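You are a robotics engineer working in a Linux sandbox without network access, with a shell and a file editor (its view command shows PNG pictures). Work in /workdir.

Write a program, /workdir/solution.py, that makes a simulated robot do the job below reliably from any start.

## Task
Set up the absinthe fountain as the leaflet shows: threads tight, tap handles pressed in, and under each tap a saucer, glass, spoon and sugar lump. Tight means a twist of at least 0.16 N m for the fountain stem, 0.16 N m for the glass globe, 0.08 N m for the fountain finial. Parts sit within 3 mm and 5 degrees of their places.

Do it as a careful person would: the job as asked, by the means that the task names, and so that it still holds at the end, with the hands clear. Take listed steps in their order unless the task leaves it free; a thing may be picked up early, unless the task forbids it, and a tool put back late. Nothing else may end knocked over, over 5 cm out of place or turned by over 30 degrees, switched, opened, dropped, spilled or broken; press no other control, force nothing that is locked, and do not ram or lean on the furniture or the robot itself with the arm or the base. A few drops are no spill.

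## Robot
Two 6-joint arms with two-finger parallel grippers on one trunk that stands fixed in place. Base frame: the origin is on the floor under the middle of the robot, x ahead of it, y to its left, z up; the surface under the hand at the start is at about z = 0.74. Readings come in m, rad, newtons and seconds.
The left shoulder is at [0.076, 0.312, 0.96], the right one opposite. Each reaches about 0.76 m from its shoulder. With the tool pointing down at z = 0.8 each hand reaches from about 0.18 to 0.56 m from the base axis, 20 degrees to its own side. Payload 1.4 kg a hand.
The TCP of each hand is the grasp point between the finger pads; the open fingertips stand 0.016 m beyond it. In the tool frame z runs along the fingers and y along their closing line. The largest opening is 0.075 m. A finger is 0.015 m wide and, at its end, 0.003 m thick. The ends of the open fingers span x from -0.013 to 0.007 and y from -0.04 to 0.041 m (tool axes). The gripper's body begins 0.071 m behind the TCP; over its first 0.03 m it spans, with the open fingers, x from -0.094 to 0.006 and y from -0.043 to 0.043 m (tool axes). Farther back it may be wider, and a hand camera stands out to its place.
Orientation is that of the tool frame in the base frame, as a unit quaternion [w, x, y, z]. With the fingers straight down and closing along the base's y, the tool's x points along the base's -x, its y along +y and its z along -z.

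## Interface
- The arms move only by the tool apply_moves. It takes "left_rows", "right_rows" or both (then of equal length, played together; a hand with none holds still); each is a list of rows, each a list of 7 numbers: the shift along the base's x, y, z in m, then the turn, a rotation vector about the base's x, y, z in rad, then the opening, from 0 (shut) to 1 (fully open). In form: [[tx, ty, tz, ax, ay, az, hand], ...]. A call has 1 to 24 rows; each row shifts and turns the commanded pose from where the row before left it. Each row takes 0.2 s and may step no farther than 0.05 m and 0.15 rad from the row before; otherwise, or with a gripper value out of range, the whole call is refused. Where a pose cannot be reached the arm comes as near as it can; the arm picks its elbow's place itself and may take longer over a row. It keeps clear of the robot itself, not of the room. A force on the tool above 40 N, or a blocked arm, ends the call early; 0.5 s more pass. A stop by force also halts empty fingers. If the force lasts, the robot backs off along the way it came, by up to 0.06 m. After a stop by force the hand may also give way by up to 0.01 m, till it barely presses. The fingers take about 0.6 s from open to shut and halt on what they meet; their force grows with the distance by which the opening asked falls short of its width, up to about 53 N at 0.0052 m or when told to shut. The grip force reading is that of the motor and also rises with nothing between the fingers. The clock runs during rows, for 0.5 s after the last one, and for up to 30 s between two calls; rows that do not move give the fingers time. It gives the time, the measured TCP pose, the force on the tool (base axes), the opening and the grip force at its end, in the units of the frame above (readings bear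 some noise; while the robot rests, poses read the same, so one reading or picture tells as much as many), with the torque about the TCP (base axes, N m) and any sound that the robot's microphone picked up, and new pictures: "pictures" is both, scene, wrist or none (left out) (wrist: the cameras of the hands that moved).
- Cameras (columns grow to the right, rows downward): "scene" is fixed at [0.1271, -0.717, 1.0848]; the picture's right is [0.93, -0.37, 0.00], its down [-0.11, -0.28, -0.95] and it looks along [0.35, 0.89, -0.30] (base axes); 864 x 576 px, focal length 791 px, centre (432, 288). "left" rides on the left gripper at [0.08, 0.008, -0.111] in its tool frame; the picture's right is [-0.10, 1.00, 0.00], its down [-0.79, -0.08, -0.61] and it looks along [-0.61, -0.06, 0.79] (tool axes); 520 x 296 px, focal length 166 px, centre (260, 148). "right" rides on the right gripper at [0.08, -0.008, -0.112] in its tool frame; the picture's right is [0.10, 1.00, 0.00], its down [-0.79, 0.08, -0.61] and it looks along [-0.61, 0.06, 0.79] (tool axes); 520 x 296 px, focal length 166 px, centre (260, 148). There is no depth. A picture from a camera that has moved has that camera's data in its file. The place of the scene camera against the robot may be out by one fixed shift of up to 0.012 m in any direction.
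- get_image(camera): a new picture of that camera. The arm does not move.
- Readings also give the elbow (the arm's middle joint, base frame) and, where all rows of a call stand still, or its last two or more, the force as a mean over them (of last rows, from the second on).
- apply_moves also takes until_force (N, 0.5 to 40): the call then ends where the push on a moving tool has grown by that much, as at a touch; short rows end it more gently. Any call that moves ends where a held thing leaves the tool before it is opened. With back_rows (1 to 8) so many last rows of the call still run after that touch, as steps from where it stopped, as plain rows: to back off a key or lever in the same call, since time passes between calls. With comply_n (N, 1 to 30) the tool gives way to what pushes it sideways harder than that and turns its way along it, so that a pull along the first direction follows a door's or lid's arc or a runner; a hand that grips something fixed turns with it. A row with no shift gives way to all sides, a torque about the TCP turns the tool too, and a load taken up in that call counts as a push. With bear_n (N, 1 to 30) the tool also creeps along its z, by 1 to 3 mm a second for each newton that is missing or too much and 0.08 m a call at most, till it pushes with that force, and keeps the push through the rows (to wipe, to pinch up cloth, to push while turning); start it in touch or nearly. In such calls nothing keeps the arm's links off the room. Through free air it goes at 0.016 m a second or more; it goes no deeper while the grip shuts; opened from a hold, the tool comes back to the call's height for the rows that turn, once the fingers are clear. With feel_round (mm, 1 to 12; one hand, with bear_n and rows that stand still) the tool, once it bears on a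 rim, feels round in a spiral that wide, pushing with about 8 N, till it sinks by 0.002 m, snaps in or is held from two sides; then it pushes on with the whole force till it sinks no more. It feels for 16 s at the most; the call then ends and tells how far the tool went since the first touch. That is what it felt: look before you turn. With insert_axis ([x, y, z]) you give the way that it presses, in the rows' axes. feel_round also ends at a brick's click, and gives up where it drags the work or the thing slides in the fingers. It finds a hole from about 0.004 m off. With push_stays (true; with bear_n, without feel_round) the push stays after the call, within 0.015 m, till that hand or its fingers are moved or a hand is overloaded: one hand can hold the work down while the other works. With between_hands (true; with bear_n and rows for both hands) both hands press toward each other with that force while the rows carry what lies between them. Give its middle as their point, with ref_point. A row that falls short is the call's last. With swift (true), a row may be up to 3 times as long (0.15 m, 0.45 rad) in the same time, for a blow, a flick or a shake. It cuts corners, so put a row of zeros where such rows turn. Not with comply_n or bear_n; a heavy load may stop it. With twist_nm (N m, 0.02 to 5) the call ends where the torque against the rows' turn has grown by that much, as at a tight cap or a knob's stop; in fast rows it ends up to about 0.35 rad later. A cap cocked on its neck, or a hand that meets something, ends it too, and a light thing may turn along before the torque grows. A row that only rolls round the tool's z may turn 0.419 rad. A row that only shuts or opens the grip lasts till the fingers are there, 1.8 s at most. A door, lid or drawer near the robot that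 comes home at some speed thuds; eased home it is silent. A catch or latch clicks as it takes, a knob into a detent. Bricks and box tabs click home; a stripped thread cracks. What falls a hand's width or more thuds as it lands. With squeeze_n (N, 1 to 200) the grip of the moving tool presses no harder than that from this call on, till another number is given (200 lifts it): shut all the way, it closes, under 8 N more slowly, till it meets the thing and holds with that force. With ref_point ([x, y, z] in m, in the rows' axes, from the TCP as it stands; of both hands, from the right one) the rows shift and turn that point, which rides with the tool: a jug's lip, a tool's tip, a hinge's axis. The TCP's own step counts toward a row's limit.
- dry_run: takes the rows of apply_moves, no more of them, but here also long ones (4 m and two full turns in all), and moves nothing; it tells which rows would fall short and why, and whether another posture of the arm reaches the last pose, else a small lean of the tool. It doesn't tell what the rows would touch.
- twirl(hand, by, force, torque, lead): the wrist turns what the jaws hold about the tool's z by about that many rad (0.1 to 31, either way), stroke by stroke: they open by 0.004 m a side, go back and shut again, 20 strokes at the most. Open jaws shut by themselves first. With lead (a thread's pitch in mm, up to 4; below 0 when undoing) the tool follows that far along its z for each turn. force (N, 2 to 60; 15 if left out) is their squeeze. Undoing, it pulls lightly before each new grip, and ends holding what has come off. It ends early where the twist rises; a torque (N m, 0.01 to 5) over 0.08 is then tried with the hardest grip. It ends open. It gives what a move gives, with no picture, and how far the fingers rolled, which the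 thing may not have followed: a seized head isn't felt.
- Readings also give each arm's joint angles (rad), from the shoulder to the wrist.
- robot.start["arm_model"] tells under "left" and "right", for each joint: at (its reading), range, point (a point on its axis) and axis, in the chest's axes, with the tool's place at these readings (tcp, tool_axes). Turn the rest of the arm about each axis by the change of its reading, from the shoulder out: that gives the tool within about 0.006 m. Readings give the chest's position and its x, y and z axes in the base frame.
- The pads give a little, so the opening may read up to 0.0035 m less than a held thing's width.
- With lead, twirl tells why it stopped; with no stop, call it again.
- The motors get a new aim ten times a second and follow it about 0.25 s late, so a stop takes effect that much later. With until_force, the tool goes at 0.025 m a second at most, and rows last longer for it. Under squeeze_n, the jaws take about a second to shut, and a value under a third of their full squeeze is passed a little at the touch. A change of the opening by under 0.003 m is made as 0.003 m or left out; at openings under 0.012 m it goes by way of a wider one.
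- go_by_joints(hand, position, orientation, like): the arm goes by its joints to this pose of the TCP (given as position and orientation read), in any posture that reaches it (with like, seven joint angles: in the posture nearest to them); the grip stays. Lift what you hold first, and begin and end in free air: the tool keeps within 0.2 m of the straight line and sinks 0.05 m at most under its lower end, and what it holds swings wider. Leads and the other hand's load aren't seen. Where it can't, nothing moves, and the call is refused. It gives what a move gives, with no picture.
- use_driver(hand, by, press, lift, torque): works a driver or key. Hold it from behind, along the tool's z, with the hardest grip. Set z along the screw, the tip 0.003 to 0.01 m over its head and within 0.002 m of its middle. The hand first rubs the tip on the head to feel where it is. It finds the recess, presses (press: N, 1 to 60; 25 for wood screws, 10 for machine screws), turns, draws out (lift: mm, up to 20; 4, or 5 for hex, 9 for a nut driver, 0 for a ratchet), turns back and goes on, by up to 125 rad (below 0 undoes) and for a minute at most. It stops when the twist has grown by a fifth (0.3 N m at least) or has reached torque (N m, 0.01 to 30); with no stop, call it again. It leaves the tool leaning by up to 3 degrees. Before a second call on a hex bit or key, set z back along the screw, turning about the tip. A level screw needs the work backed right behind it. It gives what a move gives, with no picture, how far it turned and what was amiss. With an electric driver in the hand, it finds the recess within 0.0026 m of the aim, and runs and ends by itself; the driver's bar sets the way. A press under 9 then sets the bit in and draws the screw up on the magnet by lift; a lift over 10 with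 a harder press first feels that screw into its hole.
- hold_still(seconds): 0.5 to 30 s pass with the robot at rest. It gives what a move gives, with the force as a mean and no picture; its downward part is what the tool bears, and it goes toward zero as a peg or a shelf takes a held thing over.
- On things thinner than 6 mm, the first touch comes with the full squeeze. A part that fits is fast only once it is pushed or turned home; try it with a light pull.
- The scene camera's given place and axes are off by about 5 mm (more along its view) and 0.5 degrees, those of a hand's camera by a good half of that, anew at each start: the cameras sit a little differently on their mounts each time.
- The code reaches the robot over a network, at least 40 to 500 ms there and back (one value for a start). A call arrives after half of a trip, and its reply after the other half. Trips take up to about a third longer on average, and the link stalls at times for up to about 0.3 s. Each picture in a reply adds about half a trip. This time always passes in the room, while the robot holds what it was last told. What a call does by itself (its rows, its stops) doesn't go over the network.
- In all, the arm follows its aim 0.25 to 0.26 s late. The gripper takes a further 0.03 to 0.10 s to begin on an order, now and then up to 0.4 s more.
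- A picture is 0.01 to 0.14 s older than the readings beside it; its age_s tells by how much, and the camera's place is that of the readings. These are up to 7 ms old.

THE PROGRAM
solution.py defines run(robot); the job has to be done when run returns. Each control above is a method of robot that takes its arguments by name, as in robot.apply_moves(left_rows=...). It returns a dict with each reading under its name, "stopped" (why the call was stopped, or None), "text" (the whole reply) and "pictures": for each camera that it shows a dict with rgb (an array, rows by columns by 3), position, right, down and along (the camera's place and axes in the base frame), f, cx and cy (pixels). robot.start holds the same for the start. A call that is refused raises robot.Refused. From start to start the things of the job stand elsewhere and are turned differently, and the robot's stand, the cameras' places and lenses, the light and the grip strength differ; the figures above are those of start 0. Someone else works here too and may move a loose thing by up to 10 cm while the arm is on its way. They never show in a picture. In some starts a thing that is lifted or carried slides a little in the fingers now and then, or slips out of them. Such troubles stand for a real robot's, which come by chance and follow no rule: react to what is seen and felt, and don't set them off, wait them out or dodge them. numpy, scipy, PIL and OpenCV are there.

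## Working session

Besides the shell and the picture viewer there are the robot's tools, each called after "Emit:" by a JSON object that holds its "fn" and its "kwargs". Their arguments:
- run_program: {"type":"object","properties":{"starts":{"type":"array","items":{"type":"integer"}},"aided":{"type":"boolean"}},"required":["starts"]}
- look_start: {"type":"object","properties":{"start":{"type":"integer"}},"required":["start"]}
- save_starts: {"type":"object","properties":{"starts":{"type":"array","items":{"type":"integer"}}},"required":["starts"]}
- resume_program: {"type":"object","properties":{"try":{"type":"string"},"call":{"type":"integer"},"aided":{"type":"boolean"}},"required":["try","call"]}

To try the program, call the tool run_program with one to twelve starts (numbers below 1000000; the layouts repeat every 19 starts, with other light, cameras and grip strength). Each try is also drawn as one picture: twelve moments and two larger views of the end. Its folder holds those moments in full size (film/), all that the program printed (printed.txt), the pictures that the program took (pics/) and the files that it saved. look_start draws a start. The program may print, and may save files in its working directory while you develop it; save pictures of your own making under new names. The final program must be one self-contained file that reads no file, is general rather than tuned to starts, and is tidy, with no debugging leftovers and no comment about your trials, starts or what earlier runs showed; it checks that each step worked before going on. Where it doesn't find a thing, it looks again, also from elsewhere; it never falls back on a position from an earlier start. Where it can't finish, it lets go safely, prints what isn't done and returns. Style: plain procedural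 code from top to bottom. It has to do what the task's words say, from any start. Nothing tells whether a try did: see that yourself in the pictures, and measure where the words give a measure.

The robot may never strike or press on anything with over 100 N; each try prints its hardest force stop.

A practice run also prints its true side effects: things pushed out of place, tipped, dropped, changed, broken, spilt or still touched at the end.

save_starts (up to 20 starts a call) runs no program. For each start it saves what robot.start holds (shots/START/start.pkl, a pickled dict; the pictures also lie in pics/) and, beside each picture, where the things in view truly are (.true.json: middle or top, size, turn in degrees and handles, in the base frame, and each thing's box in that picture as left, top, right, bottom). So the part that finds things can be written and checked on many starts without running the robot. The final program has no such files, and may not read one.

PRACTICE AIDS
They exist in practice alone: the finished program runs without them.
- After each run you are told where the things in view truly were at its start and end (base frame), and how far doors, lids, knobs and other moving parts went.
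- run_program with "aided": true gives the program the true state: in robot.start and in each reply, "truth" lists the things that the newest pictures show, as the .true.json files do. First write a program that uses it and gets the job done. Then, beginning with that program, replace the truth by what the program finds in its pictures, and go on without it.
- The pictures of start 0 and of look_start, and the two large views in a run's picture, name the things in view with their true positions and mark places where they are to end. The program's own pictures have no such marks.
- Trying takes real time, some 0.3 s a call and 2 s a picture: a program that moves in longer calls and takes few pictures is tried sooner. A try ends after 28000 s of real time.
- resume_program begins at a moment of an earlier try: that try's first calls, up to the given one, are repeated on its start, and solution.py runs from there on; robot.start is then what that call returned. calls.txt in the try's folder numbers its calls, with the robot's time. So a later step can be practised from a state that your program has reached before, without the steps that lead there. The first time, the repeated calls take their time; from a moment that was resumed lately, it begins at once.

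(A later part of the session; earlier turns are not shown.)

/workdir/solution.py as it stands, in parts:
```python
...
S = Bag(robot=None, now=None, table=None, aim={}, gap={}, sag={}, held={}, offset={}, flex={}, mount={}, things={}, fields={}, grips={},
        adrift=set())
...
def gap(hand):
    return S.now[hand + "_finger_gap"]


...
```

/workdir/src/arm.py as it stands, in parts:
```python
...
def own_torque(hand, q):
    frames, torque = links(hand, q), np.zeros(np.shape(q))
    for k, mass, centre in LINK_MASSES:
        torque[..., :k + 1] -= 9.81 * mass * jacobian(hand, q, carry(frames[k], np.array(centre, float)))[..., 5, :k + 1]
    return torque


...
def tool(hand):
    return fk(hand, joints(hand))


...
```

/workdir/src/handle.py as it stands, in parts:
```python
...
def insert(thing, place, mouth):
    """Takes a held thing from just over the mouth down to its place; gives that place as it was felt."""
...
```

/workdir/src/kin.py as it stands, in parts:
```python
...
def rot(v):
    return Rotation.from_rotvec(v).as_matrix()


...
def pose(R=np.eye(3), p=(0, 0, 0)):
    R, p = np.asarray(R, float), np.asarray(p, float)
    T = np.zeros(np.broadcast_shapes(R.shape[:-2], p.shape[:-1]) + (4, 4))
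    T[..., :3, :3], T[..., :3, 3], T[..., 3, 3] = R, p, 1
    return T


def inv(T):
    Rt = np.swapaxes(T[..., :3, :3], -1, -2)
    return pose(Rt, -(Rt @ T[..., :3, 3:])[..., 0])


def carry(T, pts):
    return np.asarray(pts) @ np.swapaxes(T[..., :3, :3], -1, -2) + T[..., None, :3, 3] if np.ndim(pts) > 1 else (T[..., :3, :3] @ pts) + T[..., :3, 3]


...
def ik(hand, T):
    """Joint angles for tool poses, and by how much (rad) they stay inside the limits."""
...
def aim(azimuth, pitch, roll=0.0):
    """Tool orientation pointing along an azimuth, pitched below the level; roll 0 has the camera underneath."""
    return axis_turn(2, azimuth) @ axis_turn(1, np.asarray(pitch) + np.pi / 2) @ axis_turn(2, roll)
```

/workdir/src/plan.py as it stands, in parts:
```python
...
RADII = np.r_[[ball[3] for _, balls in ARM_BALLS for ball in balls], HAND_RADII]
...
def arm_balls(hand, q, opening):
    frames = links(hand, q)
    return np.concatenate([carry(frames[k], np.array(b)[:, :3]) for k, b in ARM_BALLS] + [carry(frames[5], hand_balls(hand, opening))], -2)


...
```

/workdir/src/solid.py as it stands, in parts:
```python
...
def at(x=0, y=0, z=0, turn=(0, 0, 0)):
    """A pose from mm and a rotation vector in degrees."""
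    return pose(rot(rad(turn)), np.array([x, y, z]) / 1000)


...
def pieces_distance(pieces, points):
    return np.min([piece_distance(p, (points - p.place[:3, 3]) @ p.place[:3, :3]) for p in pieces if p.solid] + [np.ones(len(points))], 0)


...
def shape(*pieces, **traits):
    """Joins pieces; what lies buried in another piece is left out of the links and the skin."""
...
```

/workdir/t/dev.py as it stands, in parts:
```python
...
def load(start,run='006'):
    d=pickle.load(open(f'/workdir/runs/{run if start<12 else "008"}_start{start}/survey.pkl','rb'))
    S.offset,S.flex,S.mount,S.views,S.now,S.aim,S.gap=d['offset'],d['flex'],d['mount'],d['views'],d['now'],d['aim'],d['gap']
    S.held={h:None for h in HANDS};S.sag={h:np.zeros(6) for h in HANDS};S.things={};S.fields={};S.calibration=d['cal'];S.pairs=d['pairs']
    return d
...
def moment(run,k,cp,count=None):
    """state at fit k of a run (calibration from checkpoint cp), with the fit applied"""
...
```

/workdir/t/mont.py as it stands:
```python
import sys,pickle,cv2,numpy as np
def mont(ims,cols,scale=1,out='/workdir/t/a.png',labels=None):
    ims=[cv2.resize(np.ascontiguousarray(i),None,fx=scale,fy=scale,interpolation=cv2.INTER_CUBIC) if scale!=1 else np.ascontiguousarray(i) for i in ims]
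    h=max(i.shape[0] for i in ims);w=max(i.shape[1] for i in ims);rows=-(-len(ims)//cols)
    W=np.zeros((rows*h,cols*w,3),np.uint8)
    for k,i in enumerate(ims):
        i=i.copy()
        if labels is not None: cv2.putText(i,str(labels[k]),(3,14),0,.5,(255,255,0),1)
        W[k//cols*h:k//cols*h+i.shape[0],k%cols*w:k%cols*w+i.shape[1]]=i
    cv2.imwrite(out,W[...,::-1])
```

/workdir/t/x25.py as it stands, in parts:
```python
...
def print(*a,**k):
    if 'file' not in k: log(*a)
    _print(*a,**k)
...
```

```bash
cd /workdir; s(){ awk -v a=$2 -v b=$3 '$1>=a && $1<=b' runs/039_start$1/log.txt | grep -v "head pan" | sed 's/F\[.*gap/gap/' | cut -c1-150; echo; }; s 22 1725 1790; s 32 2180 2240; s 19 1770 1850; s 22 2350 2385;  s 19 2540 2610
```

```text
 1727   [163] inspect guard d[-0.5 0.6 0. ] r[1.5 0.5 0. ] sup [31 33] [ 93 162]
 1727   [165] inspect globe d[-0.3 0.2 -0.1] r[0. -0.1 0. ] sup [32 32] [108 153]
 1727   off [-0.3  0.4  0.1] 1.6 deg
 1727 checkpoint guard call 1016 cpu 104
 1727 ===== finial right c2.5 at [ 0.   0.  18.6] w22/36 p64/26 to [ 534.7 -276.6  766.7] final
 1741   [167] place finial d[-0.6 -0.2 -0.2] r[0.4 0.2 1.5] sup [25] [58]
 1744   [168] place finial d[-0.7 0.4 -0.6] r[0.1 0.1 -0.6] sup [24 24] [56 91]
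 1753   [169] place finial d[0.7 -0.4 -0.3] r[0.2 0.1 -1.1] sup [24 19 21] [ 58  96 114]
 1753 TROUBLE the finial is not where it was
 1784   [170] found 0.51 finial d[-0.6 -0.8 -0.4] r[-0.  0. -2.2] sup [41 40 36 28] [132 112 124  95]
 1784 ===== finial right c2.8 at [ 0.  0. 18.] w22/44 p41/48 to [ 534.7 -276.6  766.7] final

 2189   [207] inspect guard d[-1.9 0.2 -1.4] r[1.3 2.1 -0. ] sup [19 26 27 19 24] [ 76 120 180 205 209]
 2189   [209] inspect globe d[0.1 1.1 -0.9] r[-0.1 0.  0. ] sup [ 1 25 17 12 26] [ 99 168 188 171 172]
 2189   off [-2.  -0.9 -0.4] 2.5 deg
 2189 checkpoint guard call 1363 cpu 133
 2189 ===== finial right c1.0 at [ 0.   0.  17.1] w22/44 p62/29 to [338.6  16.8 769.3] final
 2202   [211] place finial d[-0.1 -0.2 0. ] r[-0.  0. -0.2] sup [2] [65]
 2202 TROUBLE the finial is not where it was
 2234   [212] found 0.49 finial d[-1.3 0.6 0.6] r[-0.3 -0.6 2.1] sup [39 37 37 24] [114  90  92  68]
 2234 ===== finial right c1.2 at [ 0.   0.  17.1] w22/44 p61/28 to [338.6  16.8 769.3] final
 2240   [213] place finial d[-0.7 1.1 -0.2] r[0.1 0.3 -2.2] sup [31] [66]

 1776   [200] place lid d[0.6 2.6 -0.2] r[-0. -0.1 -0.1] sup [58] [86]
 1786   [201] place lid d[1.6 1.5 -0.6] r[-0.1 0.2 0.1] sup [37 38] [85 84]
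 1796 TROUBLE a pose is out of the right arm's reach
 1796 checkpoint finial_started_1152 call 1152 cpu 118
 1796 ===== tighten finial right c4.7 [ 0.   0.  18.9] 15 pitch 67
 1799   [202] place lid d[-0.9 7.3 1.2] r[-0.3 -0.3 -0.1] sup [38] [86]
 1805   [203] place lid d[-0.5 -0.1 0.6] r[-0.1 -0.2 -0. ] sup [42  8] [88 94]
 1805 TROUBLE the lid is not where it was
 1832   [204] found 0.70 lid d[1.7 1.1 -0.6] r[0.2 -0.4 0. ] sup [45 49 52 43] [109 101  84  87]
 1832 checkpoint finial_started_1177 call 1177 cpu 119
 1832 ===== tighten finial right c4.2 [ 0.   0.  17.2] 17 pitch 70
 1838   [205] place lid d[1.5 1.2 0.1] r[-0.  0.1 0. ] sup [62] [87]
 1843   [206] place lid d[-0.6 1.1 0.2] r[-0.1 0. -0. ] sup [48 46] [87 85]

 2357 checkpoint finial call 1337 cpu 114
 2357 ===== lid left c4.3 at [ 0.   0.  46.1] w22/44 p27/26 to [ 443.3  275.7 1120.4] final
 2377   [187] place lid d[-0.3 -0.4 -0. ] r[0. 0. 0.1] sup [47] [51]
 2381   [188] place lid d[0.4 -0.2 -0. ] r[-0. 0. 0.] sup [44 38] [ 53 179]
 2383 TROUBLE a pose is out of the left arm's reach
 2383 ===== lid right c0.4 at [ 0.   0.  45.6] w22/44 p51/51 to [ 588.5 -150.8  733.6] stop

 2541   [241] inspect saucer 1 d[0.2 1.3 -0.6] r[0.6 -0.2 -0. ] sup [47 40] [106 132]
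 2541   [243] inspect plinth d[0.9 0.9 -0.2] r[-0.1 0.1 -0.3] sup [40 43] [ 77 135]
 2541   off [-0.1  0.3 -0.5] 0.7 deg
 2541 checkpoint saucer1 call 1629 cpu 131
 2541 ===== saucer 2 left c3.4 at [ 0.  47.4 15.5] w4/11 p35/36 to [474.9 372.2 752.9] final
 2557   [245] place saucer 2 d[-0.2 0.8 0.8] r[0.1 -0.2 -0.1] sup [35] [144]
 2560   [246] place saucer 2 d[-0.3 -0.  1. ] r[0.3 -0.4 -0.2] sup [39 34] [133 114]
 2564   settle blocked [ 0.4 -1.3 -3. ] [  1.6  -3.3 -11.2] gap 10.4 grip 0
 2565   [247] place saucer 2 d[-0.2 -0.3 1. ] r[0.1 -0.3 -0.3] sup [40 40 24] [137 127 145]
 2572   shut, expected 4.0 gap 0.0 grip 21
 2576 TROUBLE the saucer 2 was not between the fingers
 2600   [248] found 0.59 saucer 2 d[-0.7 -2.5 1.3] r[0.1 0.2 0. ] sup [42 38 37] [151 142 138]
 2600 ===== saucer 2 left c3.1 at [ 0.  47.4 15.5] w4/11 p36/35 to [474.9 372.2 752.9] final
 2608   [249] place saucer 2 d[0. -0.  0.2] r[0.2 -0.2 -0.1] sup [36] [144]
 2610   [250] place saucer 2 d[0.9 -0.1 0. ] r[0.2 -0.3 -0.1] sup [33 37] [147 168]
```

```bash
cd /workdir; python3 - <<'EOF'
import sys,cv2
sys.path.insert(0,'/workdir/t');from mont import mont
L=[(19,201),(19,202),(19,203),(32,211),(26,67),(26,68),(22,169),(19,247)]
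mont([cv2.imread(f'/workdir/runs/039_start{a}/ov/{b:03d}.jpg')[...,::-1] for a,b in L],4)
EOF
```

```text
(no output)
```

View /workdir/t/a.png

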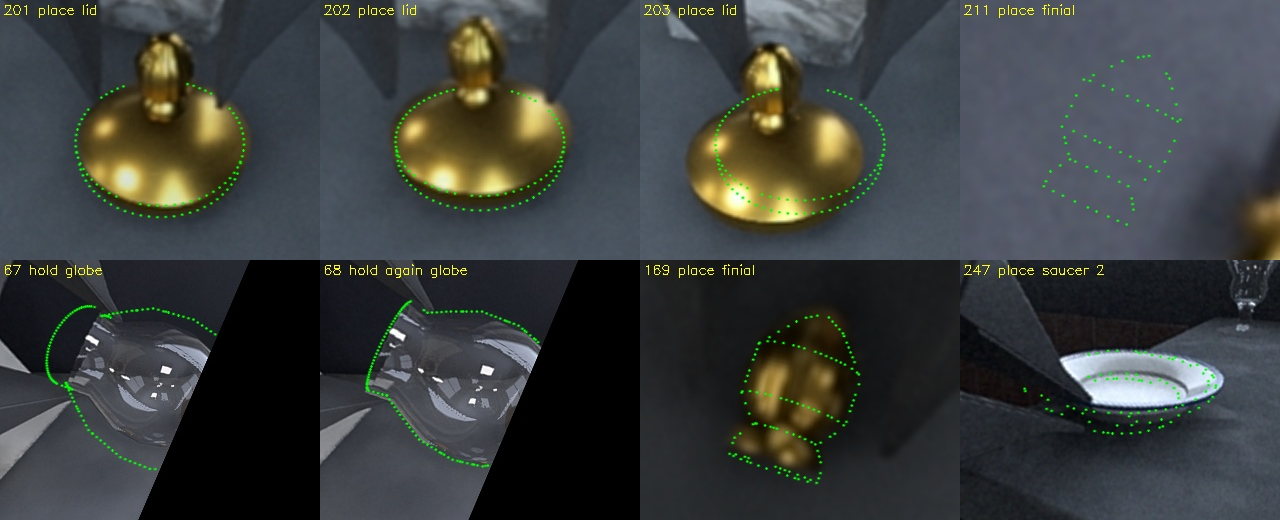

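```bash
cd /workdir; cat > t/b10.py <<'EOF'
exec(open('/workdir/t/dev.py').read())
np.set_printoptions(precision=0,suppress=True,linewidth=200)
run='039_start19';C=pickle.load(open(f'runs/{run}/calls.pkl','rb'));h='right'
for k,t0,t1 in ((200,1765,1780),(201,1780,1799),(202,1799,1806)):
  f,th,V=moment(run,k,'stock');fin=S.things['finial'];fin.pose=th.pose@at(z=32.5);print('fit',k)
  for c in C:
    o=c[3]
    if c[1]=='apply_moves' and t0<o['clock']<=t1 and h+'_rows' in c[2]:
        T=c[4][h];P=[]
        for r in c[2][h+'_rows']: T=pose(rot(r[3:6])@T[:3,:3],T[:3,3]+r[:3]);P.append(T)
        q=ik(h,np.array(P))[0];q=q+S.offset[h]+S.flex[h]*own_torque(h,q);S.now=o;S.aim=dict(c[4]);S.aim[h]=T
        d=pieces_distance(fin.shape.pieces,carry(inv(fin.pose),arm_balls(h,q,gap(h))).reshape(-1,3)).reshape(len(q),-1)-RADII
        print(c[0],'%.0f'%o['clock'],'gap %.0f'%(gap(h)*1000),'room',d.min(1)[:14]*1000,'tcp',carry(inv(fin.pose),tool(h)[:3,3])*1000,np.array(o[h+'_force']))
EOF
python3 t/b10.py
```

```text
fit 200
1130 1772 gap 44 room [ 78.  74.  71.  82. 104. 130. 159. 189. 220. 251. 282. 312. 342. 371.] tcp [-59. -92. 457.] [2. 1. 1.]
1131 1776 gap 44 room [409. 388. 361. 333. 305. 275. 245. 215. 184. 154. 123.  93.  64.  38.] tcp [  7. -41.  54.] [-2. -2.  0.]
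1132 1776 gap 44 room [26.] tcp [  8. -40.  55.] [2. 1. 1.]
1135 1778 gap 44 room [22. 22.] tcp [  5. -37.  44.] [-1. -0.  0.]
1136 1779 gap 44 room [20. 20.] tcp [  4. -37.  42.] [ 2. -0.  0.]
1137 1780 gap 44 room [21. 21.] tcp [  7. -34.  47.] [-4. -2.  0.]
fit 201
1138 1782 gap 44 room [20. 15. 11.  9.  9.  9.] tcp [-2. -6. 23.] [ 5.  3. -1.]
1139 1783 gap 44 room [9. 9.] tcp [-5. -9. 15.] [ 2.  1. -0.]
1140 1784 gap 44 room [9. 9.] tcp [ 2. -5. 23.] [3. 2. 0.]
1141 1785 gap 44 room [11. 11.] tcp [-2. -8. 20.] [ 0.  0. -0.]
1142 1786 gap 44 room [10. 10.] tcp [-0. -7. 24.] [ 5.  4. -1.]
1144 1787 gap 44 room [6. 6.] tcp [ -6. -10.  14.] [1. 1. 1.]
1145 1788 gap 44 room [-0. -0.] tcp [-11. -14.   8.] [-3. -1.  1.]
1146 1789 gap 44 room [6. 6.] tcp [ -4. -10.  14.] [2. 1. 1.]
1147 1790 gap 44 room [-1. -1.] tcp [-14. -15.   2.] [2. 2. 3.]
1148 1792 gap 44 room [9. 9.] tcp [ 2. -5. 18.] [ 3.  1. -1.]
1149 1793 gap 44 room [7. 7.] tcp [-3. -8. 13.] [-0. -0. -0.]
1150 1794 gap 44 room [6. 6.] tcp [ -5. -10.  15.] [ 3.  2. -1.]
1151 1796 gap 21 room [-6. -6. -6.] tcp [ 3. -5. 26.] [2. 1. 3.]
1153 1798 gap 44 room [ 7. 15. 22. 24. 26.] tcp [  9. -40.  57.] [-7. -3. -0.]
1154 1799 gap 44 room [26.] tcp [  6. -41.  54.] [-5. -1. -0.]
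fit 202
1157 1800 gap 44 room [22. 22.] tcp [  3. -43.  38.] [-1.  0. -0.]
1158 1801 gap 44 room [23. 23.] tcp [  7. -41.  43.] [ 1.  0. -0.]
1159 1802 gap 44 room [23. 23.] tcp [  7. -40.  45.] [ 1. -0.  0.]
1160 1804 gap 44 room [19. 14.  9.  8.  8.  9.] tcp [ 0. -5. 28.] [ 5.  3. -1.]
1161 1805 gap 44 room [8. 8.] tcp [ 1. -6. 25.] [-1. -1. -0.]
```

```bash
cd /workdir; wc -l src/*; cat src/head.py src/kin.py src/solid.py
```

```text
     1 src/ORDER
   192 src/arm.py
   120 src/calib.py
   262 src/find.py
   276 src/grip.py
   382 src/handle.py
    14 src/head.py
   200 src/job.py
   102 src/kin.py
   168 src/look.py
    94 src/parts.py
   232 src/plan.py
    36 src/seats.py
   218 src/sight.py
   162 src/solid.py
    46 src/survey.py
  2505 total
"""Sets up the absinthe fountain with two arms, guided by the hand cameras."""
from itertools import product
from types import SimpleNamespace as Bag

import cv2
import numpy as np
from scipy import linalg, ndimage, sparse
from scipy.spatial import ConvexHull
from scipy.spatial.transform import Rotation

cv2.setNumThreads(1)
rad = np.radians
norm = np.linalg.norm
rng = np.random.default_rng(0)
HANDS = ("left", "right")
SIDE = {"left": 1.0, "right": -1.0}
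JOINTS = [0, 1, 3, 4, 5, 6]
Q_LOW = np.array([-2.583, -1.535, 0.035, -1.535, 0.035, -2.059])
Q_HIGH = np.array([3.019, 2.059, 3.054, 1.535, 3.106, 2.059])
SHOULDER_Z = 0.96
UPPER, FORE_X, FORE_Z, WRIST, PALM, CRANK = 0.264, 0.245, 0.06, 0.074, 0.1663, 0.044
EX, EY, EZ = np.eye(3)


def unit(v):
    v = np.asarray(v, float)
    return v / np.maximum(np.linalg.norm(v, axis=-1, keepdims=True), 1e-12)


def rot(v):
    return Rotation.from_rotvec(v).as_matrix()


def rotvec(R):
    return Rotation.from_matrix(R).as_rotvec()


def pose(R=np.eye(3), p=(0, 0, 0)):
    R, p = np.asarray(R, float), np.asarray(p, float)
    T = np.zeros(np.broadcast_shapes(R.shape[:-2], p.shape[:-1]) + (4, 4))
    T[..., :3, :3], T[..., :3, 3], T[..., 3, 3] = R, p, 1
    return T


def inv(T):
    Rt = np.swapaxes(T[..., :3, :3], -1, -2)
    return pose(Rt, -(Rt @ T[..., :3, 3:])[..., 0])


def carry(T, pts):
    return np.asarray(pts) @ np.swapaxes(T[..., :3, :3], -1, -2) + T[..., None, :3, 3] if np.ndim(pts) > 1 else (T[..., :3, :3] @ pts) + T[..., :3, 3]


def turn_about(point, turn):
    R = rot(turn)
    return pose(R, point - R @ point)


def axis_turn(k, a):
    c, s = np.cos(a), np.sin(a)
    R = np.zeros(np.shape(a) + (3, 3))
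    i, j = (k + 1) % 3, (k + 2) % 3
    R[..., k, k], R[..., i, i], R[..., j, j], R[..., i, j], R[..., j, i] = 1, c, c, -s, s
    return R


def links(hand, q):
    """Frames of the turret, upper arm, forearm, wrist, wrist yaw and tool for joint angles q."""
    q, s = np.asarray(q, float), SIDE[hand]
    A = pose(axis_turn(2, -s * q[..., 0]), (0.06, 0.3 * s, SHOULDER_Z))
    B = A @ pose(axis_turn(1, q[..., 1]), (0.02, 0, 0))
    C = B @ pose(axis_turn(1, q[..., 2] - np.pi / 2), (0, 0, UPPER))
    D = C @ pose(axis_turn(1, q[..., 3]), (FORE_X, 0, FORE_Z))
    E = D @ pose(axis_turn(2, s * (q[..., 4] - np.pi / 2)), (WRIST, 0, 0))
    F = E @ pose(axis_turn(0, -s * q[..., 5])) @ pose([[0, 0, 1], [0, 1, 0], [-1, 0, 0]], (PALM, 0, -CRANK))
    return A, B, C, D, E, F


def fk(hand, q):
    return links(hand, q)[5]


def ik(hand, T):
    """Joint angles for tool poses, and by how much (rad) they stay inside the limits."""
    s = SIDE[hand]
    x, z = T[..., :3, 0], T[..., :3, 2]
    w = T[..., :3, 3] - PALM * z - CRANK * x - (0.06, 0.3 * s, SHOULDER_Z)
    yaw = np.arctan2(w[..., 1], w[..., 0])
    c, n = np.cos(yaw), np.sin(yaw)
    zr, zl = c * z[..., 0] + n * z[..., 1], c * z[..., 1] - n * z[..., 0]
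    swing, pitch = np.arcsin(np.clip(zl, -1, 1)), np.arctan2(-z[..., 2], zr)
    pitch = np.where(pitch < -2.0, pitch + 2 * np.pi, pitch)
    r = np.hypot(w[..., 0], w[..., 1]) - 0.02 - WRIST * np.cos(pitch)
    h = w[..., 2] + WRIST * np.sin(pitch)
    fore = np.hypot(FORE_X, FORE_Z)
    bend = (r * r + h * h - UPPER ** 2 - fore ** 2) / (2 * UPPER * fore)
    elbow = np.arccos(np.clip(bend, -1, 1))
    q2 = np.arctan2(r, h) - np.arctan2(fore * np.sin(elbow), UPPER + fore * np.cos(elbow))
    q3 = elbow + np.arctan2(FORE_Z, FORE_X)
    E = axis_turn(2, yaw) @ axis_turn(1, pitch) @ axis_turn(2, swing)
    local = (np.swapaxes(E, -1, -2) @ x[..., None])[..., 0]
    roll = np.arctan2(local[..., 1], -local[..., 2])
    q = np.stack([-s * yaw, q2, q3, pitch - q2 - q3 + np.pi / 2, np.pi / 2 + s * swing, -s * roll], -1)
    room = np.minimum(q - Q_LOW, Q_HIGH - q).min(-1)
    return q, np.minimum(room, np.where(bend < 1, elbow, (1 - bend) * 10))


def tool_frame(z, y):
    z = unit(z)
    x = unit(np.cross(y, z))
    return np.stack([x, np.cross(z, x), np.broadcast_to(z, x.shape)], -1)


def aim(azimuth, pitch, roll=0.0):
    """Tool orientation pointing along an azimuth, pitched below the level; roll 0 has the camera underneath."""
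    return axis_turn(2, azimuth) @ axis_turn(1, np.asarray(pitch) + np.pi / 2) @ axis_turn(2, roll)
STRIDES = np.linspace(0, 1, 20)[1:] ** 1.5


def at(x=0, y=0, z=0, turn=(0, 0, 0)):
    """A pose from mm and a rotation vector in degrees."""
    return pose(rot(rad(turn)), np.array([x, y, z]) / 1000)


def lathe(profile, material, place=np.eye(4), solid=True, inside_from=99):
    """A solid of revolution from its outline, given as (radius, height) in mm, counterclockwise.

    Its links are pairs of surface points with their normals; a contour crosses those that turn away from the eye.
    The stretches of the outline from inside_from on show no contour.
    """
    outline = np.array(profile, float) / 1000
    ends = np.roll(outline, -1, 0)
    low, top, cell = np.array([0, outline[:, 1].min() - 0.006]), outline.max(0), 0.0004
    grid = np.stack(np.meshgrid(*[np.arange(a, b + 0.006, cell) for a, b in zip(low, top)], indexing="ij"), -1)
    distance, inside = np.full(grid.shape[:2], np.inf), np.zeros(grid.shape[:2], bool)
    spacing = np.clip(top[0] / 9, 0.0012, 0.0035)
    normals = unit(ends - outline)[:, ::-1] * (1, -1)
    rings = []
    for k, (a, b) in enumerate(zip(outline, ends)):
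        if a[1] != b[1]:
            inside ^= ((a[1] > grid[..., 1]) != (b[1] > grid[..., 1])) & (
                grid[..., 0] < a[0] + (grid[..., 1] - a[1]) * (b[0] - a[0]) / (b[1] - a[1]))
        if a[0] + b[0] > 0:
            along = np.clip((grid - a) @ (b - a) / ((b - a) @ (b - a)), 0, 1)
            distance = np.minimum(distance, norm(grid - a - along[..., None] * (b - a), axis=-1))
            first, last = [unit(normals[k] + n * (n @ normals[k] > 0.8)) for n in (normals[k - 1], normals[(k + 1) % len(normals)])]
            if k < inside_from:
                rings.append(np.linspace(np.r_[a, first], np.r_[b, last], int(norm(b - a) / spacing) + 2))
    rings = np.concatenate(rings + [rings[0][:1]] * int(outline[:, 0].min() > 0 and inside_from > len(outline)))
    turn = np.linspace(0, 2 * np.pi, int(2 * np.pi * top[0] / spacing) + 7)
    c, s = np.cos(turn)[:, None], np.sin(turn)[:, None]
    r, z, nr, nz = rings.T
    mesh = np.stack([r * c, r * s, z + 0 * c, nr * c, nr * s, nz + 0 * c], -1)
    links = np.concatenate([np.concatenate([mesh[1:, :-1], mesh[1:, 1:]], -1).reshape(-1, 12),
                            np.concatenate([mesh[:-1], mesh[1:]], -1).reshape(-1, 12)])
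    links = links[(norm(links[:, :6] - links[:, 6:], axis=1) > 1e-6) & (norm(links[:, :2], axis=1) > 1e-4)]
    return Bag(planes=None, place=place, material=material, solid=solid, links=links, skin=mesh[1:].reshape(-1, 6),
               table=np.float32(np.where(inside, -distance, distance)), low=low, cell=cell,
               box=np.array([[-top[0], -top[0], outline[:, 1].min()], [top[0], top[0], top[1]]]))


def hull(corners, material, place=np.eye(4), solid=True):
    """A convex solid from its corners in mm."""
    corners = np.array(corners, float) / 1000
    body = ConvexHull(corners)
    spacing = np.clip(np.ptp(corners, axis=0).max() / 60, 0.0015, 0.02)
    links, skin = [], []
    for k, (face, neighbours) in enumerate(zip(body.simplices, body.neighbors)):
        normal = body.equations[k, :3]
        for corner, neighbour in enumerate(neighbours):
            a, b = corners[np.delete(face, corner)]
            if neighbour > k and normal @ body.equations[neighbour, :3] < 0.9999:
                count = int(norm(b - a) / spacing) + 1
                links += [np.r_[p, normal, p, body.equations[neighbour, :3]] for p in a + np.outer(np.arange(count) + 0.5, b - a) / count]
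        count = int(norm(np.cross(*(corners[face[1:]] - corners[face[0]]))) / (3 * spacing) ** 2) + 1
        skin.append(np.c_[rng.dirichlet(np.ones(3), count) @ corners[face], np.tile(normal, (count, 1))])
    links = np.array(links)
    return Bag(planes=np.unique(body.equations.round(6), axis=0), place=place, material=material, solid=solid, links=links,
               skin=np.concatenate(skin + [np.c_[links[:, :3], unit(links[:, 3:6] + links[:, 9:])]]),
               box=np.array([corners.min(0), corners.max(0)]))


def slab(outline, bottom, top, material, place=np.eye(4)):
    return hull([(x, y, z) for x, y in outline for z in (bottom, top)], material, place)


def block(low, high, material, place=np.eye(4)):
    return slab([(x, y) for x in (low[0], high[0]) for y in (low[1], high[1])], low[2], high[2], material, place)


def rod(radius, bottom, top, material, place=np.eye(4), solid=True):
    return lathe([(0, bottom), (radius, bottom), (radius, top), (0, top)], material, place, solid)


def piece_distance(piece, p):
    if piece.planes is not None:
        outside = np.sqrt(np.maximum(np.maximum(piece.box[0] - p, p - piece.box[1]), 0) ** 2 @ np.ones(3))
        inside = (piece.planes[:, :3] @ p.T + piece.planes[:, 3:]).max(0)
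        return np.where(outside > 0, np.maximum(outside, inside), inside)
    r, z = np.sqrt(p[:, 0] ** 2 + p[:, 1] ** 2) / piece.cell, (p[:, 2] - piece.low[1]) / piece.cell
    i, j = np.minimum(r, len(piece.table) - 1), np.clip(z, 0, piece.table.shape[1] - 1)
    near, beyond = piece.table[(i + 0.5).astype(int), (j + 0.5).astype(int)], np.sqrt((r - i) ** 2 + (z - j) ** 2) * piece.cell
    return np.where(beyond > 0, np.sqrt(beyond * (beyond + 0.012) + near ** 2), near)


def pieces_distance(pieces, points):
    return np.min([piece_distance(p, (points - p.place[:3, 3]) @ p.place[:3, :3]) for p in pieces if p.solid] + [np.ones(len(points))], 0)


def thinned(points, spacing):
    """Indices that keep one of the points in each cell of a grid."""
    cells = np.floor(points / spacing).astype(np.int64)
    return np.unique(cells @ 10007 ** np.arange(points.shape[1]), return_index=True)[1]


def shape(*pieces, **traits):
    """Joins pieces; what lies buried in another piece is left out of the links and the skin."""
    links, skins, materials, paints = [], [], [], []
    for piece in pieces:
        R, rest = piece.place[:3, :3], [p for p in pieces if p is not piece]
        alike = [p for p in rest if p.material == piece.material]
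        own = (piece.links.reshape(-1, 3) @ R.T).reshape(-1, 4, 3) + np.outer((1, 0, 1, 0), piece.place[:3, 3])
        lean = 0.0005 * (own[:, 1] - own[:, 3])
        kept = (pieces_distance(rest, own[:, 0]) > -0.0004) & (
            np.minimum(pieces_distance(alike, own[:, 0] + lean), pieces_distance(alike, own[:, 0] - lean)) > -0.0002)
        links.append(own[kept])
        materials += [piece.material] * kept.sum()
        skin = np.c_[carry(piece.place, piece.skin[:, :3]), piece.skin[:, 3:] @ R.T]
        skins.append(skin[(pieces_distance(rest, skin[:, :3] + 0.001 * skin[:, 3:]) > 0) & piece.solid])
        paints += [piece.material] * len(skins[-1])
    links, skin = np.concatenate(links), np.concatenate(skins)
    box = np.array([f(np.r_[links[:, 0], skin[:, :3]], 0) for f in (np.min, np.max)])
    size = norm(box[1] - box[0]) / 2
    few = thinned(skin[:, :3], np.clip(size / 9, 0.003, 0.008))
    crease = (norm(links[:, 0] - links[:, 2], axis=1) < 1e-6) & ((links[:, 1] * links[:, 3]).sum(1) < 0.85)
    tangents = np.concatenate([links[:, 1::2], -(links[:, ::2] * links[:, 1::2]).sum(2, keepdims=True)], 2)
    return Bag(pieces=pieces, links=np.float32(links), tangents=np.float32(tangents.transpose(1, 2, 0)).copy(), crease=crease, materials=np.array(materials), skin=skin[few, :3],
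               sparse=skin[thinned(skin[:, :3], np.clip(size / 4, 0.005, 0.02)), :3], normals=skin[few, 3:], paints=np.array(paints)[few], centre=box.mean(0), size=size,
               corners=np.stack(np.meshgrid(*box.T), -1).reshape(-1, 3), **traits)


def opaque(form, place, slack=0.0004):
    """The pieces of a shape that can hide something, each with its place and by how much it counts as thinner."""
    return [(piece, place @ piece.place, slack) for piece in form.pieces if piece.solid and piece.material != GLASS]


def blocked(screens, points, eye):
    """Which of the points some opaque pieces hide from the eye."""
    result = np.zeros(len(points), bool)
    for piece, frame, slack in screens:
        p, way = ((points - frame[:3, 3]) @ frame[:3, :3]).T, ((eye - points) @ frame[:3, :3]).T + 1e-12
        if piece.planes is None:
            a, b = (piece.box[0, :, None] + slack - p) / way, (piece.box[1, :, None] - slack - p) / way
            enter, leave = np.minimum(a, b).max(0, initial=0), np.maximum(a, b).min(0, initial=1)
        else:
            slope = piece.planes[:, :3] @ way
            cuts = -(piece.planes[:, :3] @ p + piece.planes[:, 3:] + slack) / slope
            enter, leave = np.where(slope < 0, cuts, 0).max(0, initial=0), np.where(slope >= 0, cuts, 1).min(0, initial=1)
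        hit = np.nonzero((enter < leave) & ~result)[0]
        if piece.planes is None and len(hit):
            steps = enter[hit, None] + (leave - enter)[hit, None] * STRIDES
            inner = piece_distance(piece, (p[:, hit, None] + steps * way[:, hit, None]).reshape(3, -1).T)
            hit = hit[inner.reshape(steps.shape).min(1) < -slack]
        result[hit] = True
    return result


def contour(form, place, eye):
    """Points on the edges that an eye sees of a shape: their outward normals, materials, and which are on an outline."""
    local = (eye - place[:3, 3]) @ place[:3, :3]
    a, b = np.float32([*local, 1]) @ form.tangents
    outline = (a > 0) != (b > 0)
    found = np.nonzero(outline | form.crease & (a > 0) & (form.materials != GLASS))[0]
    (p, n, q, m), a, b, outline = form.links[found].transpose(1, 0, 2), a[found], b[found], outline[found]
    share = np.where(outline, a / np.where(outline, a - b, 1), 0)[:, None]
    points = p + share * (q - p)
    normals = np.where(outline[:, None], n + share * (m - n), np.cross(np.cross(n, m), local - points))
    return carry(place, points), unit(normals) @ place[:3, :3].T, form.materials[found], outline
```

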